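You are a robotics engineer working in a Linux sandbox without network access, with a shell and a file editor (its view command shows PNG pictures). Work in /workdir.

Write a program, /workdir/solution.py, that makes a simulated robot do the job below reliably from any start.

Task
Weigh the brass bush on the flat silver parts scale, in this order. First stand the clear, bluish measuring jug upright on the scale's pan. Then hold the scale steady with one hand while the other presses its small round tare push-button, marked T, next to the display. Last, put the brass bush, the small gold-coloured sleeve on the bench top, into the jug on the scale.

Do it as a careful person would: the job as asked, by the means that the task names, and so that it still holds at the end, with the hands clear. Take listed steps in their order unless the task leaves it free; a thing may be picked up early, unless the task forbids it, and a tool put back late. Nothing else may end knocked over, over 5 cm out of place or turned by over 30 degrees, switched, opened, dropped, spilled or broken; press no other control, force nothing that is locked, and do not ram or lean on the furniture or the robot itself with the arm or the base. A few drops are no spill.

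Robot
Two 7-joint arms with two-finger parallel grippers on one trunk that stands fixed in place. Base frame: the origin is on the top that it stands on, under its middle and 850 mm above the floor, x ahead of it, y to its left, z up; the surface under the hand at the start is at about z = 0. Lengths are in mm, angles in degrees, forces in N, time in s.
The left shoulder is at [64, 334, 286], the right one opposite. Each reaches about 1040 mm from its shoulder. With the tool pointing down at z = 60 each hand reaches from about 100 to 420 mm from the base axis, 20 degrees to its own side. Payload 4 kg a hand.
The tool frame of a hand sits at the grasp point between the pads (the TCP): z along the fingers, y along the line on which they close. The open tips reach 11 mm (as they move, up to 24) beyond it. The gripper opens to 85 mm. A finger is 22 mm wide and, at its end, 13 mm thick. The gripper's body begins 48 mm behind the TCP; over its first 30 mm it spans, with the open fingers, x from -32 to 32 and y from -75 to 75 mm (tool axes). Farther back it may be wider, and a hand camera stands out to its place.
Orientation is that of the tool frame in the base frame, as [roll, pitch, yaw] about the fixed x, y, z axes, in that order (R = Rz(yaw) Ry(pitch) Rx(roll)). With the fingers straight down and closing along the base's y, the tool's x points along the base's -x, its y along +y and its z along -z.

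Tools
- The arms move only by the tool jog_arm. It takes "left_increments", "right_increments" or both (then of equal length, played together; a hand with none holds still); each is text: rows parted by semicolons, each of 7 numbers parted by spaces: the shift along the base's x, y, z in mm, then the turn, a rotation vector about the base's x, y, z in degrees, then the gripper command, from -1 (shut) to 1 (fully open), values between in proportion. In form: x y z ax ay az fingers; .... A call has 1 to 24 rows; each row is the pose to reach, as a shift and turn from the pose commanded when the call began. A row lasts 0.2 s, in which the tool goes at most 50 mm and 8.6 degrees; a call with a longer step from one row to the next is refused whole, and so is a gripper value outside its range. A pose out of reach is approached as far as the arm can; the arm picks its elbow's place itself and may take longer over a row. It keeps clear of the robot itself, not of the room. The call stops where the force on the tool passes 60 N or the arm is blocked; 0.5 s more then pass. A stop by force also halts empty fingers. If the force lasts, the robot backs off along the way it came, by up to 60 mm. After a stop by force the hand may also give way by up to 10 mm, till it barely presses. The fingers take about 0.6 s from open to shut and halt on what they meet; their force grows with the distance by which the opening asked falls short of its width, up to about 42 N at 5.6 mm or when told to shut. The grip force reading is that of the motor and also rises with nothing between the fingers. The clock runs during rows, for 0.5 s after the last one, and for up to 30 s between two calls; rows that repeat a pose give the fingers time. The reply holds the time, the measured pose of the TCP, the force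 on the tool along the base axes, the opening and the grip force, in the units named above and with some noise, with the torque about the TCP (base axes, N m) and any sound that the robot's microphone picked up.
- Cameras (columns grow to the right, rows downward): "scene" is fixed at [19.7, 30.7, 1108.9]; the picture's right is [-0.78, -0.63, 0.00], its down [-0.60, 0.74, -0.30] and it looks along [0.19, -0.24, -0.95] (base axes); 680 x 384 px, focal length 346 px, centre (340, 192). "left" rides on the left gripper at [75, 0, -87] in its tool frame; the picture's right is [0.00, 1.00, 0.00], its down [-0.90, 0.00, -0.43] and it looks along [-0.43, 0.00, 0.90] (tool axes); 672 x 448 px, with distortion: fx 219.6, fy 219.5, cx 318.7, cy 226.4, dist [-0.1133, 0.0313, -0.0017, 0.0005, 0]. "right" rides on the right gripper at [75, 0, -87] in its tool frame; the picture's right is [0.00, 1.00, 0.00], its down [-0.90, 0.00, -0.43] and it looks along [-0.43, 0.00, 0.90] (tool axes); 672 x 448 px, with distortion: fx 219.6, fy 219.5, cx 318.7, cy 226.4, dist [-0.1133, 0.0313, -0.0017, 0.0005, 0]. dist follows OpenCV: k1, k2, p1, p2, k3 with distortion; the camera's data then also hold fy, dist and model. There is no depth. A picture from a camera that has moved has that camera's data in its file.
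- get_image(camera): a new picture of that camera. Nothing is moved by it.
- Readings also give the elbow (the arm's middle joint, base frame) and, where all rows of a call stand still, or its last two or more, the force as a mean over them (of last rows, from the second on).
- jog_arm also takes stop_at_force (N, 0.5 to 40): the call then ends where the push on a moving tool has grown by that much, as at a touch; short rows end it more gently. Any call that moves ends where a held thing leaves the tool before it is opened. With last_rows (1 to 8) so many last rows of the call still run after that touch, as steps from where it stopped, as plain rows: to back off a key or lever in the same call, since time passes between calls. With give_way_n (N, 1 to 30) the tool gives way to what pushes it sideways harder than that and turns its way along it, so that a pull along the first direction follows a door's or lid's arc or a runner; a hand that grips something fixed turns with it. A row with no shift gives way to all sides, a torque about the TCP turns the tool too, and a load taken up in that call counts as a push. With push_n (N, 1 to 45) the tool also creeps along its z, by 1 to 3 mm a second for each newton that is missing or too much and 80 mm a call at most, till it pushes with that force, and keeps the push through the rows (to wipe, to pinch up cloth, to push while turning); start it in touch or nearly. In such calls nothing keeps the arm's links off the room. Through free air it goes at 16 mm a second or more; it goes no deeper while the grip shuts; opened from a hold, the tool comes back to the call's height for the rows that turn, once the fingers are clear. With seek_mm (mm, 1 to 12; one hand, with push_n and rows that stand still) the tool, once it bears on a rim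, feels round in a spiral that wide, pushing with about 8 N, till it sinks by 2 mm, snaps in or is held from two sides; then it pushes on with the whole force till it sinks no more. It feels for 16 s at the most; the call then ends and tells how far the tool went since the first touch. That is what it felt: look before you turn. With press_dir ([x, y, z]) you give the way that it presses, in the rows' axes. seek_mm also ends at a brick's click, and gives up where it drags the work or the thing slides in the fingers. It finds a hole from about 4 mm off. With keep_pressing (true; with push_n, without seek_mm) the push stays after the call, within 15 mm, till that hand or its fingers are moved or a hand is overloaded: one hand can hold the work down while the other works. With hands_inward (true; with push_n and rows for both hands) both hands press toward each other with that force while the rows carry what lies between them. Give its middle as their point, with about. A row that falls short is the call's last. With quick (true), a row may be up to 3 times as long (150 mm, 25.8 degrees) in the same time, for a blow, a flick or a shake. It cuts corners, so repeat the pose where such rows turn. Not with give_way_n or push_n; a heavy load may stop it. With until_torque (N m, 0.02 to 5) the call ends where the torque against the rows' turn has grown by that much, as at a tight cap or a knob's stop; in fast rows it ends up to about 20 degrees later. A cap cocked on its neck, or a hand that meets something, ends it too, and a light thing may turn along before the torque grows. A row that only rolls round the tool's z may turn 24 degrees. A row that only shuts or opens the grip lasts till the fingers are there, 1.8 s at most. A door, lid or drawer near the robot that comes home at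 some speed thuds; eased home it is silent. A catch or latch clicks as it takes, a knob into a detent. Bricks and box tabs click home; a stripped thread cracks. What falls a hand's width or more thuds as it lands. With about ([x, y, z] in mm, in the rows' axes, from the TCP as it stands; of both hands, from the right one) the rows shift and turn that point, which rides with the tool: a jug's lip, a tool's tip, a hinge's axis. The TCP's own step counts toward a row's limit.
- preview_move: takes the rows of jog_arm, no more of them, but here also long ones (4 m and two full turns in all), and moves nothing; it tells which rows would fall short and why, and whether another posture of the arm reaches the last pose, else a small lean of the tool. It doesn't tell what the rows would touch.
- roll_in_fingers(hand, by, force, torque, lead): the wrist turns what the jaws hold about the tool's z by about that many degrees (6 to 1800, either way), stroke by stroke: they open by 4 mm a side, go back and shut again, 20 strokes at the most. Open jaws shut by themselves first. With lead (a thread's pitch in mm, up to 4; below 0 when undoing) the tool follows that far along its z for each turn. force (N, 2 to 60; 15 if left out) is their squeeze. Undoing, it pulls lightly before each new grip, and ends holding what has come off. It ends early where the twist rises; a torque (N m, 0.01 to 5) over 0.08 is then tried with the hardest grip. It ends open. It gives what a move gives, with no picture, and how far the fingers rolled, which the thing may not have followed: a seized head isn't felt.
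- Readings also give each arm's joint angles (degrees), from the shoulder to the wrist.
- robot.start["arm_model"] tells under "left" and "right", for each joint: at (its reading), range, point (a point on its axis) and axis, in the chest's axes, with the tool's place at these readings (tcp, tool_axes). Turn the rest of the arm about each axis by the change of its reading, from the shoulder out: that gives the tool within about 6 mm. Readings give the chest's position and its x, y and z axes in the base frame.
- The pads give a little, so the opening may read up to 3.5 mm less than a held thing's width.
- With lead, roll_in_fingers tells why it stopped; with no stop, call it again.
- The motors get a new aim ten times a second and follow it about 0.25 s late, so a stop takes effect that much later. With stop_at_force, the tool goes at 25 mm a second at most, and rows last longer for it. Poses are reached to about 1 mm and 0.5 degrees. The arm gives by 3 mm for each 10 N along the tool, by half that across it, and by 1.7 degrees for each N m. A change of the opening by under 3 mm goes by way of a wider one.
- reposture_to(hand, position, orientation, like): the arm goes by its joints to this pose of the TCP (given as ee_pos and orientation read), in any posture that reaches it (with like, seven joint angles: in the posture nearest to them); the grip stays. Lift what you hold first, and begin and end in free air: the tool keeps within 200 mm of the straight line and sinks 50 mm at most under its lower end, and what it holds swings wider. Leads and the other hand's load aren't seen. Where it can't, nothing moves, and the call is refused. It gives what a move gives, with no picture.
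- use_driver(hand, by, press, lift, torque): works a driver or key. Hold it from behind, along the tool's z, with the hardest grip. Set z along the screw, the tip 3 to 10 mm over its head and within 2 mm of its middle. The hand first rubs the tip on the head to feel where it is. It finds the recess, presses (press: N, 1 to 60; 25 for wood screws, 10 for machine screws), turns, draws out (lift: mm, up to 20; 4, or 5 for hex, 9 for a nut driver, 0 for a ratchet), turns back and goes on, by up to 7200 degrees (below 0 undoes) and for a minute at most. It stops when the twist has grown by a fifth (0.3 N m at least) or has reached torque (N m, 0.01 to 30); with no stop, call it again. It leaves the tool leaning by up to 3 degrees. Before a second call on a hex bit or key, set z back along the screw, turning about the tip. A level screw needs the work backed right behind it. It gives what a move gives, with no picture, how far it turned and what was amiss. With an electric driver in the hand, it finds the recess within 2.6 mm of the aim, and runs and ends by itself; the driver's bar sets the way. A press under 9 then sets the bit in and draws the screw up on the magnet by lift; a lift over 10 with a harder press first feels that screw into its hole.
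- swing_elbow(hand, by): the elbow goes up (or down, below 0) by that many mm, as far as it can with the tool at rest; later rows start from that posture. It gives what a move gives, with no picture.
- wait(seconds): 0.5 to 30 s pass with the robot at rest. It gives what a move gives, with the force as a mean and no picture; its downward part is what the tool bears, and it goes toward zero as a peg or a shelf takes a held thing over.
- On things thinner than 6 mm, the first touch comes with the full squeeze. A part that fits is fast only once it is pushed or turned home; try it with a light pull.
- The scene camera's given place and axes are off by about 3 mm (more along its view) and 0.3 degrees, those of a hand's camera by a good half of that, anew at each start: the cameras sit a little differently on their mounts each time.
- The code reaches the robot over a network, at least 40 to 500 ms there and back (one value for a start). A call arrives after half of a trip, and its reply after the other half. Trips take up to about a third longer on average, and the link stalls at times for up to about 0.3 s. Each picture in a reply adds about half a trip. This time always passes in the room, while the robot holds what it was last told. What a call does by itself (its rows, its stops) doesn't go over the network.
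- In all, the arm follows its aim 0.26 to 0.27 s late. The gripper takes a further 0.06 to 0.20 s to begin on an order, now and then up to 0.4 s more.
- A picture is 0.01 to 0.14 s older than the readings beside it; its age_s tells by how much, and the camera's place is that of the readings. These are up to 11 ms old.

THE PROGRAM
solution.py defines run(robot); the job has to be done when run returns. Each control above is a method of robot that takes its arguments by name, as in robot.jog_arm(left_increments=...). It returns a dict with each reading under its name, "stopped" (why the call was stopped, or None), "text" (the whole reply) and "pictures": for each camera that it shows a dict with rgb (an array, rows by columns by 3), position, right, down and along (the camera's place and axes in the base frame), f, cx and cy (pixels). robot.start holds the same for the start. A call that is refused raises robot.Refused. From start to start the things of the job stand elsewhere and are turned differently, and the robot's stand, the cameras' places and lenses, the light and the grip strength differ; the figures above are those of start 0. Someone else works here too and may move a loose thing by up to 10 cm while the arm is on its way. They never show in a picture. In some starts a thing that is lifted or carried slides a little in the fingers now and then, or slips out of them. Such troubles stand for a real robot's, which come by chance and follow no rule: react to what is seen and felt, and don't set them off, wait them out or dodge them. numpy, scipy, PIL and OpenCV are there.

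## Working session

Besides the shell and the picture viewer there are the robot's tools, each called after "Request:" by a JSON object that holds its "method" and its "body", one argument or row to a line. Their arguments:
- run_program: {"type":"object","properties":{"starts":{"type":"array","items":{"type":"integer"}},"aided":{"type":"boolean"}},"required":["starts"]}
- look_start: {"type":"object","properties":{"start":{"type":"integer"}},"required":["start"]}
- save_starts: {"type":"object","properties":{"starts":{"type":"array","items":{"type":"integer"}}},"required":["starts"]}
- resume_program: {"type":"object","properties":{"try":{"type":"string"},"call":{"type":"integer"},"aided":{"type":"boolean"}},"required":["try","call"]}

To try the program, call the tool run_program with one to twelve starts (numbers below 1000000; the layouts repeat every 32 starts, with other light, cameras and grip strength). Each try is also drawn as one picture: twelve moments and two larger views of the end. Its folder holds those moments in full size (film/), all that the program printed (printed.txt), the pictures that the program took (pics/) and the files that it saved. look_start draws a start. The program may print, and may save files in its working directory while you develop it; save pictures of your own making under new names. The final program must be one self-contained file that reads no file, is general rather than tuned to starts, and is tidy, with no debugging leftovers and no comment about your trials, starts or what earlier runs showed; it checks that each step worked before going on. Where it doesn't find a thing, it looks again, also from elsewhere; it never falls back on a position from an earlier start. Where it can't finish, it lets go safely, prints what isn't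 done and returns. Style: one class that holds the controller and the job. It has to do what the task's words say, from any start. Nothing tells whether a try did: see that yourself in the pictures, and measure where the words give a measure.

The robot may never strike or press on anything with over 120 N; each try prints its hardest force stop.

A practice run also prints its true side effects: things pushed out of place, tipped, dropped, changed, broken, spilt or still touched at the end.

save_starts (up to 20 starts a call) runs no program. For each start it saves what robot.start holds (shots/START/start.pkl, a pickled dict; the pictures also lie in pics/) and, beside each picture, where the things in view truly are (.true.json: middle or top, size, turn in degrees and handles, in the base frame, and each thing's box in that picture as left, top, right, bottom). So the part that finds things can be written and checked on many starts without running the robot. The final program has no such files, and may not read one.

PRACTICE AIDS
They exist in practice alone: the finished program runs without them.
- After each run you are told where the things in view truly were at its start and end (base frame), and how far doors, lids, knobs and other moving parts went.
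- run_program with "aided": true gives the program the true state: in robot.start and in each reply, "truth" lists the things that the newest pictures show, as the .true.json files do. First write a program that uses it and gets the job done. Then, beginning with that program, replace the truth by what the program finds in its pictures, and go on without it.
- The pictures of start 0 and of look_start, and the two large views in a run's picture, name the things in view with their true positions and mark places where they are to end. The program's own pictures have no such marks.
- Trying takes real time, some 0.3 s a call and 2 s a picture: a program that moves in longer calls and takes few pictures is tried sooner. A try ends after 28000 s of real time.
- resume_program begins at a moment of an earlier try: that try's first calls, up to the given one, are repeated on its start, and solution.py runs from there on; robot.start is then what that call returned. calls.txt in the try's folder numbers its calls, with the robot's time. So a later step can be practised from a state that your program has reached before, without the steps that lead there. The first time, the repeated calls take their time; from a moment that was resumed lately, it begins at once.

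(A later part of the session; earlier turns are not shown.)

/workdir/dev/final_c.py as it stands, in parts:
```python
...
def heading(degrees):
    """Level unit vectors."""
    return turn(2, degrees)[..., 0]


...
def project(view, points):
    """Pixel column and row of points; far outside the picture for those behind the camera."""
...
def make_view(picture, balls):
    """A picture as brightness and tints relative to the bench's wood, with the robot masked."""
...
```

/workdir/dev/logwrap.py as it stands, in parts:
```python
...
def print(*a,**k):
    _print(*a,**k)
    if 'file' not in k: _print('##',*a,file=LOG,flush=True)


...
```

View /workdir/runs/048_start3082/film.png

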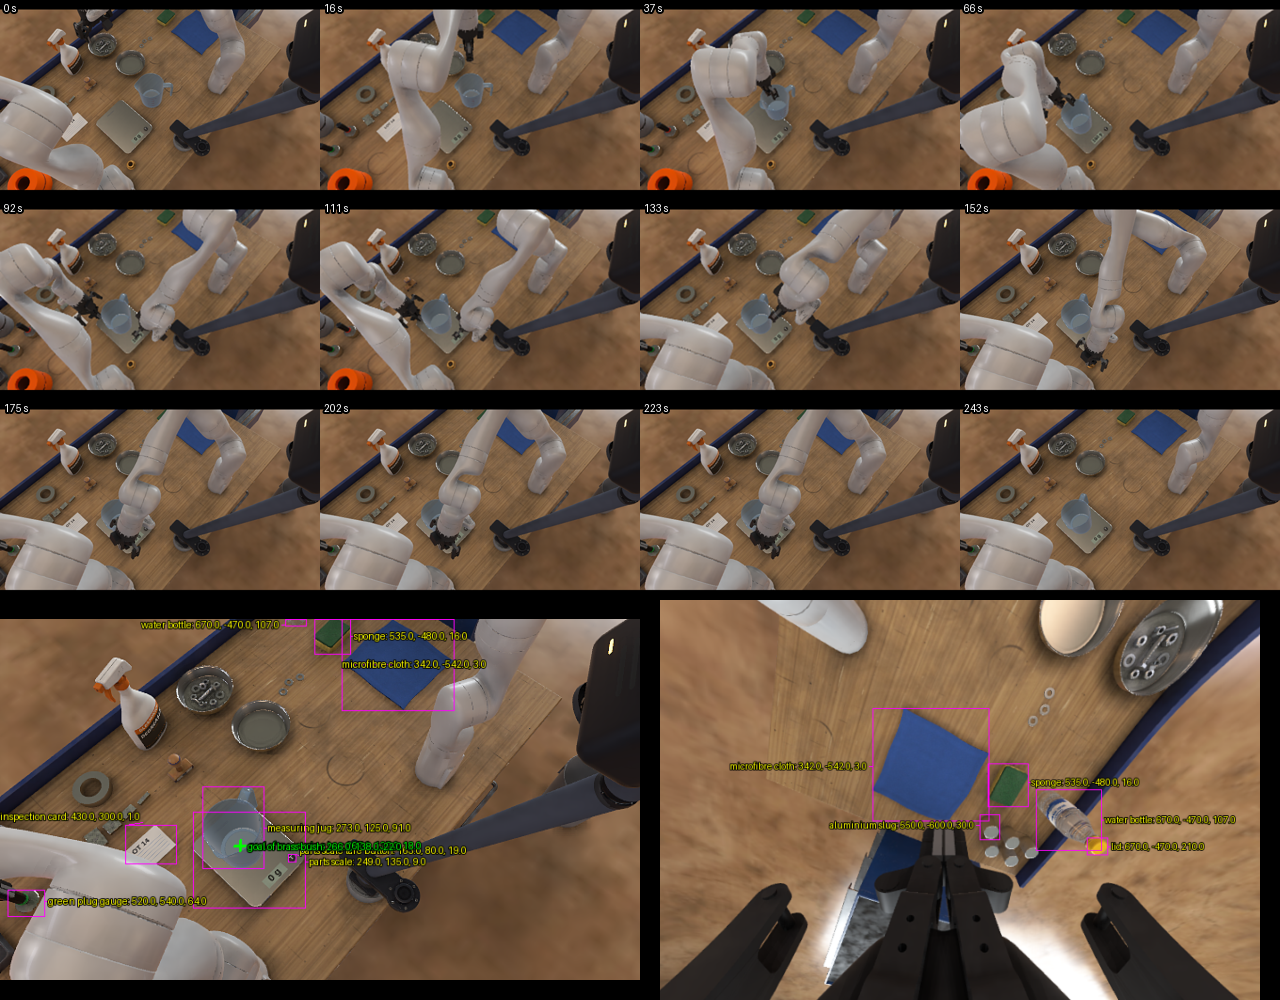

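```bash
cd /workdir && export OMP_NUM_THREADS=1 OPENBLAS_NUM_THREADS=1 && python3 -c "
import cv2, numpy as np
d='runs/048_start3082/pics/'
names=['082_right','085_right','087_right','089_right','097_right','101_right','103_right','105_right','112_right']
ims=[cv2.imread(d+n+'.png') for n in names]
for im,n in zip(ims,names): cv2.putText(im,n,(5,20),0,0.7,(0,255,255),2)
g=np.vstack([np.hstack(ims[i:i+3]) for i in (0,3,6)])
cv2.imwrite('dev/a.png',g)
"; ls runs/048_start3082/pics | tail -30; cat src/d_vision.py
```

```text
122_scene.json
122_scene.png
123_left.json
123_left.png
124_right.json
124_right.png
125_scene.json
125_scene.png
126_left.json
126_left.png
127_right.json
127_right.png
128_scene.json
128_scene.png
129_left.json
129_left.png
130_right.json
130_right.png
131_scene.json
131_scene.png
132_left.json
132_left.png
133_right.json
133_right.png
134_scene.json
134_scene.png
135_left.json
135_left.png
136_right.json
136_right.png


# ---------------------------------------------------------------- pictures
LIGHT, BLUE, GREEN = range(3)


def project(view, points):
    """Pixel column and row of points; far outside the picture for those behind the camera."""
    local = (points - view["position"]) @ view["axes"]
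    depth = np.maximum(local[..., 2], 0.2 * np.abs(local[..., :2]).max(-1) + 1e-6)
    x, y = local[..., 0] / depth, local[..., 1] / depth
    k1, k2, p1, p2, k3 = view["dist"]
    r2 = np.minimum(x * x + y * y, 5.0)
    gain = 1 + r2 * (k1 + r2 * (k2 + r2 * k3))
    bent = np.stack([x * gain + 2 * p1 * x * y + p2 * (r2 + 2 * x * x),
                     y * gain + 2 * p2 * x * y + p1 * (r2 + 2 * y * y)], -1)
    return bent * view["focal"] + view["centre"]


def make_view(picture, balls):
    """A picture as brightness and tints relative to the bench's wood, with the robot masked."""
    dist = picture.get("dist")
    view = {"position": np.array(picture["position"], float),
            "axes": np.array([picture[axis] for axis in ("right", "down", "along")], float).T,
            "focal": np.array([picture["f"], picture.get("fy") or picture["f"]]),
            "centre": np.array([picture["cx"], picture["cy"]]),
            "dist": np.zeros(5) if dist is None else np.array(dist, float)}
    rgb = cv2.GaussianBlur(np.asarray(picture["rgb"], np.float32), (0, 0), 0.6)
    red, green, blue = np.moveaxis(np.log(rgb + 8), -1, 0)
    layers = np.dstack([(red + green) / 2, blue - red, green - (2 * red + blue) / 3])
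    brown = (np.abs(layers[..., BLUE] + 0.8) < 0.5) & (np.abs(layers[..., GREEN]) < 0.15)
    layers -= np.median(layers[brown] if brown.sum() > 500 else layers.reshape(-1, 3), axis=0)

    robot = np.full(rgb.shape[:2], 1e4, np.float32)
    rays = balls[:, :3] - view["position"]
    ranges = np.linalg.norm(rays, axis=-1)
    for k in np.argsort(-ranges):
        radius, along = balls[k, 3], rays[k] / ranges[k]
        if ranges[k] > radius + 10 and along @ view["axes"][:, 2] > 0.1:
            side = unit(np.cross(along, view["axes"][:, 0]))
            ring = heading(np.arange(0, 360, 20)) @ [side, np.cross(along, side), along]
            spread = radius / np.sqrt(1 - (radius / ranges[k]) ** 2)
            outline = project(view, balls[k, :3] + spread * ring)
            cv2.fillPoly(robot, [outline.round().astype(np.int32)], float(ranges[k] - radius))
    view["layers"] = np.dstack([layers, robot]).astype(np.float32)
    return view


def sample(view, points):
    """Brightness and tints at points; NaN where they are out of the picture or hidden."""
    pixels = project(view, points).reshape(-1, 2).astype(np.float32)
    rows = np.resize(pixels, (len(pixels) // 256 + 1, 256, 2))
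    values = cv2.remap(view["layers"], rows, None, cv2.INTER_LINEAR).reshape(-1, 4)
    values = values[:len(pixels)].reshape(points.shape[:-1] + (4,))
    inside = ((pixels > 0) & (pixels < np.array(view["layers"].shape[1::-1]) - 1)).all(-1)
    shown = (inside.reshape(points.shape[:-1])
             & (values[..., 3] > np.linalg.norm(points - view["position"], axis=-1)))
    return np.where(shown[..., None], values[..., :3], np.nan)


def pixel_size(view, points):
    return np.linalg.norm(points - view["position"], axis=-1) / view["focal"][0]


def mean_shown(values, weights=1.0, least=0.0):
    """Weighted mean of the values that are shown; below the least share, the rest count as 0."""
    weights = np.broadcast_to(weights, values.shape)
    shown = (weights * np.isfinite(values)).sum(-1)
    return np.nansum(weights * values, -1) / np.maximum(shown, least * weights.sum(-1) + 1e-6)


def both_sides(view, points, outward, blur):
    """Samples just inside and just outside an outline."""
    reach = np.maximum(blur, 1.3 * pixel_size(view, points))[..., None]
    return sample(view, points - reach * outward), sample(view, points + reach * outward)


def cone_outline(view, places, foot, top, height):
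    """Points, outward directions and weights along the silhouettes of upright, tapering things."""
    toward = view["position"] - places[:, :3]
    ratio = (foot + (top - foot) * toward[:, 2:] / height) / apart(toward, np.zeros(2))[:, None]
    half = np.degrees(np.arccos(np.clip(ratio, -1, 1)))
    arc, side = np.linspace(-1, 1, 20), np.array([0.2, 0.4, 0.6, 0.8])
    angles = bearing(toward)[:, None] + np.hstack(
        [half * arc, half + 0 * side, 180 + (180 - half) * arc, -half + 0 * side])
    level = np.concatenate([0 * arc, side, 1 + 0 * arc, side[::-1]])[:, None]
    outward = heading(angles)
    points = places[:, None, :3] + (foot + (top - foot) * level) * outward + height * level * UP
    rays = unit(points - view["position"])
    weights = np.linalg.norm(np.roll(rays, 1, 1) - np.roll(rays, -1, 1), axis=-1)
    weights *= np.where(level[:, 0] < 1, ratio < 1, 1) * np.where(level[:, 0] > 0, ratio > -1, 1)
    return points, outward, weights


def rounded_outline(middle, half, corner, count):
    """Points and outward directions along a level rectangle with round corners."""
    points = np.append(half, 0) * heading(np.linspace(0, 360, count, endpoint=False)) * 1.5
    core = np.append(half - corner, 0)
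    nearest = np.clip(points, -core, core)
    outward = unit(points - nearest)
    return middle + nearest + corner * outward, outward


def fit_scale(view, places, blur):
    """How well the scale's plate explains the picture at each place, 1 at best."""
    points, outward = rounded_outline(SCALE_TOP * UP, SCALE_HALF, SCALE_CORNER, 48)
    inner, outer = both_sides(view, on_thing(places[:, None], points),
                              apply(turn(2, places[:, None, 3]), outward), blur)
    edge = np.tanh((inner - outer)[..., BLUE] / 0.2)
    edge[(inner[..., BLUE] > 0.6) & (inner[..., LIGHT] < 0.4)] = 0
    edge[(inner[..., BLUE] > 0.5) & (outer[..., BLUE] > 0.55)] = np.nan
    return mean_shown(np.maximum(edge, -0.1), least=0.4)


def silver_share(view, place):
    """How much of the scale's top looks like silver, or like the jug in front of it."""
    x, y = combinations(range(-75, 76, 15), range(-100, 101, 20))
    values = sample(view, on_thing(place, np.c_[x, y, SCALE_TOP + 0 * x]))
    silver = (np.abs(values[:, BLUE] - 0.45) < 0.3) & (values[:, LIGHT] > -0.7)
    return mean_shown(np.maximum(silver, jug_tint(values)))


def fit_controls(view, places, blur):
    """How well the scale's greenish display and dark button show at each place."""
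    display = rounded_outline(DISPLAY, DISPLAY_HALF, 2.0, 20)
    button = rounded_outline(BUTTON, np.full(2, BUTTON_RADIUS), BUTTON_RADIUS, 12)
    fit = 0
    for (points, outward), contrast in ((display, [0, 0, 1 / 0.06]), (button, [-1 / 0.5, 0, 0])):
        inner, outer = both_sides(view, on_thing(places[:, None], points),
                                  apply(turn(2, places[:, None, 3]), outward), min(blur, 3))
        fit = fit + mean_shown(np.tanh((inner - outer) @ contrast), least=0.8) / 2
    return fit


def jug_tint(values):
    """1 for the tint of the jug, falling to 0 for others."""
    return np.exp(-((values[..., BLUE] - 0.76) / 0.24) ** 4 - ((values[..., GREEN] - 0.1) / 0.06) ** 4
                  - (values[..., LIGHT] / 0.55) ** 4)


def fit_jug(view, places, blur, spout=JUG_SPOUT - JUG_RIM):
    points, outward, weights = cone_outline(view, places, JUG_FOOT, JUG_RIM, JUG_HEIGHT)
    beside = np.abs(wrap(bearing(outward) - places[:, 3:] - 180))
    level = (points[..., 2] - places[:, 2:3]) / JUG_HEIGHT
    points += (spout * shortfall(beside, 48) * level ** 6)[..., None] * outward
    inner, outer = both_sides(view, points, outward, blur)
    edge = np.tanh(np.abs(inner - outer)[..., BLUE] / 0.25) * (1 - jug_tint(outer) / 2)
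    body = jug_tint(sample(view, points - 12 * outward))
    return mean_shown(edge * body, weights, least=0.5)


def fit_handle(view, places):
    """How well the jug's handle and spout show at each place."""
    points = on_thing(places[:, None], HANDLE_LINE)
    along = apply(turn(2, places[:, None, 3]), np.gradient(HANDLE_LINE, axis=0))
    across = 16 * unit(np.cross(along, points - view["position"]))
    left, middle, right = (sample(view, points + k * across)[..., BLUE] for k in (-1, 0, 1))
    ridge = np.tanh((middle - np.maximum(left, right)) / 0.15)
    spout = sample(view, on_thing(places, [-JUG_SPOUT + 6, 0, JUG_HEIGHT - 2]))
    return (np.nan_to_num(np.maximum(ridge, 0), nan=0.25).mean(-1)
            + 0.15 * np.nan_to_num(jug_tint(spout), nan=0.5))


def gold_tint(values):
    """1 for the tint of brass, falling to 0 for wood, orange, lemon and others."""
    blue, green = values[..., BLUE], values[..., GREEN]
    return (np.clip((3 * green - blue - 0.1) / 0.2, 0, 1) * np.clip((0.22 - green) / 0.06, 0, 1)
            * np.clip((green + blue / 3 + 0.42) / 0.1, 0, 1))


def fit_bush(view, places, blur, shape):
    points, outward, weights = cone_outline(view, places + [0, 0, shape[0], 0], *shape[1:])
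    inner, outer = both_sides(view, points, outward, max(blur, 2))
    step = inner - outer
    edge = np.tanh(np.hypot(np.maximum(3 * step[..., GREEN] - step[..., BLUE], 0) / 0.3,
                            step[..., LIGHT] / 0.8))
    body = np.fmax(gold_tint(inner), gold_tint(sample(view, points - 8 * outward)))
    around = sample(view, points + 12 * outward)
    around = np.maximum(gold_tint(around), np.clip(-around[..., BLUE] / 0.4 - 0.5, 0, 1))
    lemon = np.clip((sample(view, points - 6 * outward)[..., GREEN] - 0.2) / 0.06, 0, 1)
    return (mean_shown(edge * body, weights, least=0.6) * (1 - mean_shown(around, weights))
            * (1 - mean_shown(lemon, weights)) ** 2)


def refined(fit, place, turning=0.0):
    """The best place near a rough one; turning is the degrees to try for each mm."""
    x, y, yaw = combinations((0, -1, 1), (0, -1, 1), (0, -turning, turning) if turning else (0,))
    for step in (6.0, 3.0, 1.5, 0.7):
        for _ in range(4):
            trials = place + step * np.c_[x, y, 0 * x, yaw]
            best = fit(trials, step).argmax()
            place = trials[best]
            if not best:
                break
    return place


def peaks(places, scores, spacing, count):
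    """The best places, kept apart from each other."""
    chosen, scores = [], scores.copy()
    while len(chosen) < count and len(scores) and scores.max() > 0.1:
        chosen.append(places[scores.argmax()])
        scores[apart(places, chosen[-1]) < spacing] = 0
    return chosen


def bench_grid(step):
    """Places all over the part of the bench that the arms can reach."""
    x, y = np.meshgrid(np.arange(-250, 850, step), np.arange(-1000, 1000, step), indexing="ij")
    return np.stack([x, y, 0 * x, 0 * x], -1).astype(float)


def standing(places, scale):
    """The places with their feet on the bench or, where it lies under them, on the scale."""
    places = places * [1, 1, 0, 1]
    if scale is not None:
        over = (np.abs(within_thing(scale, places[..., :3])[..., :2]) < SCALE_HALF).all(-1)
        places[..., 2] = SCALE_TOP * over
    return places


def alike(places, known, distance, degrees=180.0):
    """Whether places lie near a known one, if there is one."""
    if known is None:
        return np.zeros(places.shape[:-1], bool)
    return (apart(places, known) < distance) & (np.abs(wrap(places[..., 3] - known[3])) <= degrees)


def best_of(candidates):
    """The place of the highest score, or None."""
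    return max(candidates, key=lambda candidate: candidate[0], default=(0, None))[1]


def aligned_scale(view, place):
    return refined(lambda places, blur: fit_scale(view, places, blur)
                   + fit_controls(view, places, blur) / 2, place, 0.6)


def rough_scales(view):
    """Places where a silver plate of the scale's size may lie."""
    step = 6.0
    grid = bench_grid(step)
    values = sample(view, grid[..., :3] + SCALE_TOP * UP)
    silver = np.clip(values[..., BLUE] / 0.15 - 1.6, -1, 1)
    silver[jug_tint(values) > 0.5] = 0
    silver = np.nan_to_num(silver).astype(np.float32)
    cells = step * np.dstack([*np.mgrid[-27:28, -27:28], np.zeros((55, 55))])
    yaws, responses = np.arange(0.0, 180.0, 10.0), []
    for yaw in yaws:
        outside = (np.abs(cells @ turn(2, yaw))[..., :2] - SCALE_HALF).max(-1)
        band = (np.abs(outside) < 22) * -np.sign(outside)
        responses.append(cv2.filter2D(silver, -1, band / np.abs(band).sum(),
                                      borderType=cv2.BORDER_CONSTANT))
    grid[..., 3] = yaws[np.argmax(responses, 0)]
    return peaks(grid.reshape(-1, 4), np.max(responses, 0).ravel(), 45, 6)


def locate_scale(view, places):
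    """The scale's place; its controls must show unless it lies about as it was last seen."""
    known, found = places.get("scale"), []
    for place in rough_scales(view) + ([] if known is None else [known]):
        place = refined(lambda some, blur: fit_scale(view, some, blur), place, 0.6)
        ends = place + np.array([[0, 0, 0, 0], [0, 0, 0, 180]])
        proof = fit_controls(view, ends, 3) + 0.3 * alike(ends, known, 130, 20)
        place = aligned_scale(view, ends[proof.argmax()])
        fit, controls = fit_scale(view, place[None], 3)[0], fit_controls(view, place[None], 2)[0]
        unmoved = alike(place, known, 20, 8)
        if (fit > 0.55 and silver_share(view, place) > 0.6
                and (controls > 0.3 or alike(place, known, 130, 20))):
            found.append((fit + max(controls, 0) + 0.08 * unmoved,
                          place if controls > 0.3 or unmoved else None))
    return best_of(found)


def locate_jug(view, places):
    """The upright jug's place; its handle must show unless it stands near where it was."""
    known, scale, found = places.get("jug"), places.get("scale"), []
    if view["position"][2] < (SCALE_TOP if known is None else known[2]) + JUG_HEIGHT + 48:
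        return None
    grid = standing(bench_grid(9.0).reshape(-1, 4), scale)
    tint = jug_tint(sample(view, grid[:, None, :3] + np.outer([20, 55, 90, 125], UP)))
    grid = grid[mean_shown(tint, least=0.25) > 0.5]
    for place in peaks(grid, fit_jug(view, grid, 7, 0), 40, 3) + ([] if known is None else [known]):
        for spout in (0, JUG_SPOUT - JUG_RIM):
            place = standing(refined(
                lambda some, blur: fit_jug(view, standing(some, scale), blur, spout), place), scale)
            turned = np.c_[np.tile(place[:3], (120, 1)), np.arange(-180, 180, 3)]
            score = fit_handle(view, turned) + fit_jug(view, turned, 2)
            if alike(place, known, 130):
                score += 0.4 * shortfall(np.abs(wrap(turned[:, 3] - known[3])), 60) ** 0.5
            place = turned[ndimage.gaussian_filter1d(score, 1.5, mode="wrap").argmax()]
        fit, handle = fit_jug(view, place[None], 4)[0], fit_handle(view, place[None])[0]
        if (fit > 0.5 and alike(place, known, 20)
                or fit > 0.62 and (handle > 0.5 or alike(place, known, 130))):
            found.append((fit + 0.05 * alike(place, known, 20), place))
    return best_of(found)


def locate_bush(view, places, shape=BUSH_STANDING):
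    known, scale, found = places.get("bush"), places.get("scale"), []
    grid = standing(bench_grid(5.0), scale)
    tint = np.nan_to_num(gold_tint(sample(view, grid[..., :3] + BUSH_HEIGHT / 2 * UP)))
    grid = grid[ndimage.uniform_filter(tint, 5) > 0.25]
    for place in peaks(grid, fit_bush(view, grid, 4, shape), 25, 4):
        place = standing(refined(
            lambda some, blur: fit_bush(view, standing(some, scale), blur, shape), place), scale)
        score = fit_bush(view, place[None], 4, shape)[0] + 0.1 * alike(place, known, 130)
        if score > 0.65:
            found.append((score, place))
    return best_of(found)


def locate_handled_bush(view, places):
    """Once lifted, the bush may also lie on its side; that counts from above, near where it was."""
    place = locate_bush(view, places)
    if place is None:
        lying, eye = locate_bush(view, places, BUSH_LYING), view["position"]
        if lying is not None and alike(lying, places.get("bush"), 300) and apart(lying, eye) < eye[2]:
            return lying
    return place


LOCATORS = {"scale": locate_scale, "jug": locate_jug, "bush": locate_bush}


def read_display(view, scale):
    """True if the display shows a single digit, False if it shows more, None if it is illegible."""
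    place = aligned_scale(view, scale)
    x, y = np.meshgrid(np.arange(-26.0, 27), np.arange(-7.0, 8))
    values = sample(view, on_thing(place, DISPLAY + np.dstack([x, y, 0 * x])))
    if np.isnan(values).any() or fit_controls(view, place[None], 2)[0] < 0.3:
        return None
    ink = np.percentile(values[..., LIGHT], 85) - np.sort(values[..., LIGHT], 0)[:5].mean(0)
    digit, unit_sign = ink[14:25].max(), ink[29:40].max()
    sides = np.array([ink[1:9].max(), ink[-9:-1].max()]) / max(min(digit, unit_sign), 1e-3)
    if min(digit, unit_sign) < 0.15:
        return None
    return True if sides.max() < 0.35 else False if sides.min() > 0.5 else None


def carve(view):
    """The cells through which a picture shows bare wood, and those where it shows other things."""
    eye = view["position"]
    below = eye[2] - CELLS[..., 2:]
    bench = eye + (CELLS - eye) * eye[2] / np.maximum(below, 40)
    values = sample(view, bench[..., None, :] + 8 * heading([0, 120, 240]))
    shown = np.isfinite(values).all((-1, -2)) & (below[..., 0] > 40)
    wood = (np.abs(values) < [0.7, 0.2, 0.05]).all((-1, -2))
    return shown & wood, shown & ~wood
```

View /workdir/dev/a.png

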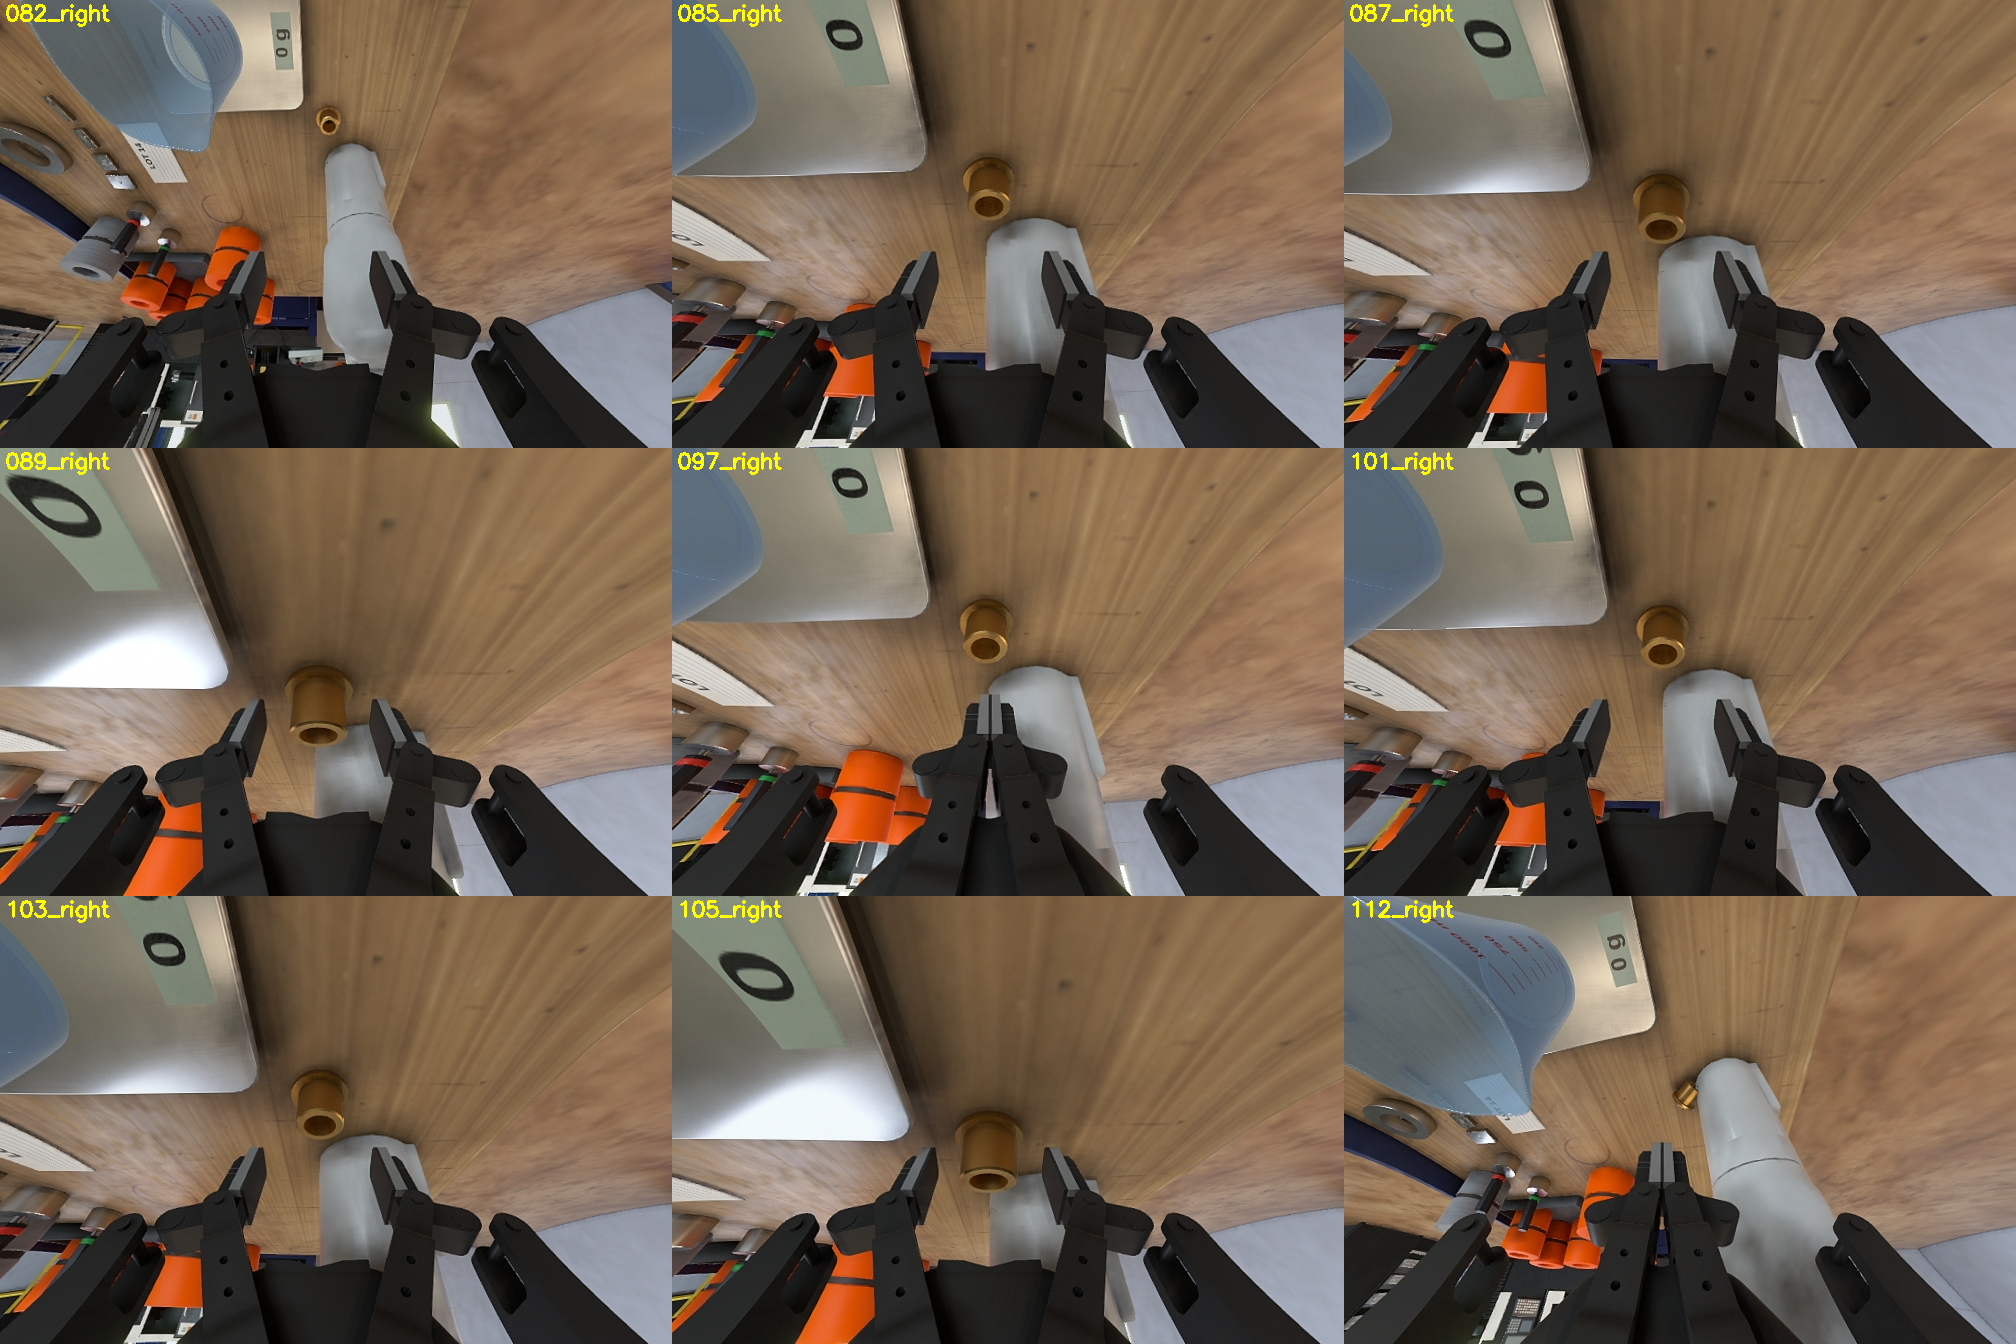

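```bash
cd /workdir && cat dev/fake2.py | head -150; cat build.sh; ls dev
```

```text
"""planner test: true clearance to clutter, optional person moves"""
from fake import *
import clut
from multiprocessing import Pool
mode=sys.argv[1]; N=int(sys.argv[2]) if len(sys.argv)>2 else 0
def moved(s,P,rng):
    for _ in range(200):
        Q={k:v.copy() for k,v in P.items()}; n=rng.choice(list(Q)); Q[n]+=[*(rng.uniform(50,100)*J.heading(rng.uniform(0,360))),rng.uniform(-10,10)]
        x,y=J.combinations(np.linspace(-85,85,6),np.linspace(-110,110,7))
        B={'scale':np.c_[J.on_thing(Q['scale'],np.c_[x,y,0*x+9]),0*x+3],'jug':J.placed(J.JUG_BALLS,Q['jug'][:3],J.turn(2,Q['jug'][3])),'bush':np.array([[*Q['bush'][:2],16,20]])}
        fixed=np.vstack([J.TRUNK_BALLS,J.COLUMN_BALLS,J.mirrored('right',J.COLUMN_BALLS)]+[B[k] for k in B if k!=n])
        if J.gaps(B[n],fixed).min()>25 and clut.true_gap(s,B[n])[0]>20 and clut.within_thing(clut.F[s],Q[n][:3])[0]>(0 if n=='scale' else -40): return Q,n
    return P,'-'
class Rec(Off):
    def follow(s,hand,corners):
        path=J.joint_path([s.joints(hand),s.joints(hand),*corners]); s.chk(hand,path,'go'); super().follow(hand,corners)
    def jog(s,hand,rows,**k):
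        r=super().jog(hand,rows,**k); s.chk(hand,s.joints(hand)[None],'jog'); return r
    def chk(s,hand,path,tag):
        g=clut.true_gap(s.layout,J.arm_balls(hand,path,s.tool(hand))); s.worst=min(s.worst,(round(g[0]),g[1],tag,s.steps_done,s.load[hand] is not None))
def one(a):
    s,k=a; d=start(s); P=places_of(s); n='-'
    if k: P,n=moved(s,P,np.random.default_rng(s*100+k))
    r=Fake({h:d[h+'_joint angles'] for h in J.HANDS},P); o=Rec(r); o.layout=s; o.worst=(999,); o.views=[view(x) for x in start_shots(s)] if mode=='v' else None
    if k and o.views:
        o.places=places_of(s); o.lost=set(); o.note_clutter(o.views); o.notes=[]
    out=io.StringIO()
    with contextlib.redirect_stdout(out): o.run()
    return s,k,n,o.worst,out.getvalue().replace('\n',' '),o.notes,r.t
if __name__=='__main__':
    R=Pool(2).map(one,[(s,k) for s in range(32) for k in (range(1,N+1) if N else [0])],1)
    print('gaps',sorted(r[3][0] for r in R)[:40],'rear',sum(any('REAR' in n for n in r[5]) for r in R),'of',len(R))
    for r in R:
        if r[3][0]<20 or r[4]!='Done. ': print(*r[:4],r[4][:170],' | '.join(r[5])[:200])
#!/bin/bash
cd /workdir; touch src/d_vision.py
cat src/a_head.py src/b_kin.py src/c_things.py src/d_vision.py src/e_job.py > dev/job.py
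case $1 in
 aided) cat dev/job.py dev/logwrap.py dev/stub.py > solution.py;;
 log) cat dev/job.py dev/logwrap.py dev/logrun.py > solution.py;;
 final) cp dev/job.py solution.py;;
esac
a.png
b.png
clut.py
data.py
disp.py
disp2.py
e1.log
e1.pkl
e2.log
e2.pkl
ev.py
ev2.py
ev2_bush.pkl
ev2_jug.pkl
ev2_scale.pkl
ev3.py
ev_bush.pkl
ev_jug.pkl
ev_scale.pkl
exp2.py
exp3.py
exp4.py
exp5.py
exp6.py
exp7.py
exp_base.py
fake.py
fake2.py
fake3.py
final_a.py
final_b.py
final_c.py
frames.pkl
inject.py
inject2.py
inject3.py
jl.py
job.py
jugonly.py
k.py
lib.py
logrun.py
logwrap.py
o1
o2
rep.py
rep2.py
rep3.py
sheet0.png
sheet1.png
sheet2.png
sheet3.png
short.py
stub.py
summ.py
t1.py
t10.py
t11.py
t12.py
t13.py
t14.py
t15.py
t2.py
t3.py
t4.py
t5.py
t6.py
t7.py
t8.py
t9.py
vl.py
```

```bash
cd /workdir/dev && export OMP_NUM_THREADS=1 OPENBLAS_NUM_THREADS=1 && cat > col.py <<'E'
import json, cv2, numpy as np, sys
import final_c as J
d='../runs/048_start3082/pics/'
ims=[]
for n in ['082_right','085_right','112_right','089_right']:
    im=cv2.imread(d+n+'.png'); p=json.load(open(d+n+'.json'))
    if n=='082_right': print(p)
    p=dict(p); p['rgb']=im[...,::-1]
    v=J.make_view(p,np.zeros((0,4)))
    S=3
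    big=cv2.resize(im,None,fx=S,fy=S,interpolation=cv2.INTER_CUBIC)
    for r,c in ((46,(0,255,0)),(54,(0,0,255))):
        for z in (0,80,156,220):
            pts=np.array([60,330,z])+r*J.heading(np.arange(0,360,6.))
            for q in J.project(v,pts): cv2.circle(big,tuple(int(a) for a in (q+0.5)*S),1,c,-1)
    c=J.project(v,np.array([60,330,60.]))*S
    x0=int(np.clip(c[0]-400,0,big.shape[1]-800)); y0=int(np.clip(c[1]-350,0,big.shape[0]-700))
    ims.append(big[y0:y0+700,x0:x0+800])
cv2.imwrite('a.png',np.vstack([np.hstack(ims[:2]),np.hstack(ims[2:])]))
E
python3 col.py
```

```text
{'position': [118.6, 90.7, 360.7], 'right': [-1.0, -0.0021, 0.0016], 'down': [-0.0002, 0.6512, 0.7589], 'along': [-0.0025, 0.7589, -0.6512], 'f': 219.6, 'cx': 318.7, 'cy': 226.4, 'fy': 219.5, 'dist': [-0.1133, 0.0313, -0.0017, 0.0005, 0], 'model': 'radial', 'age_s': 0.048}
```

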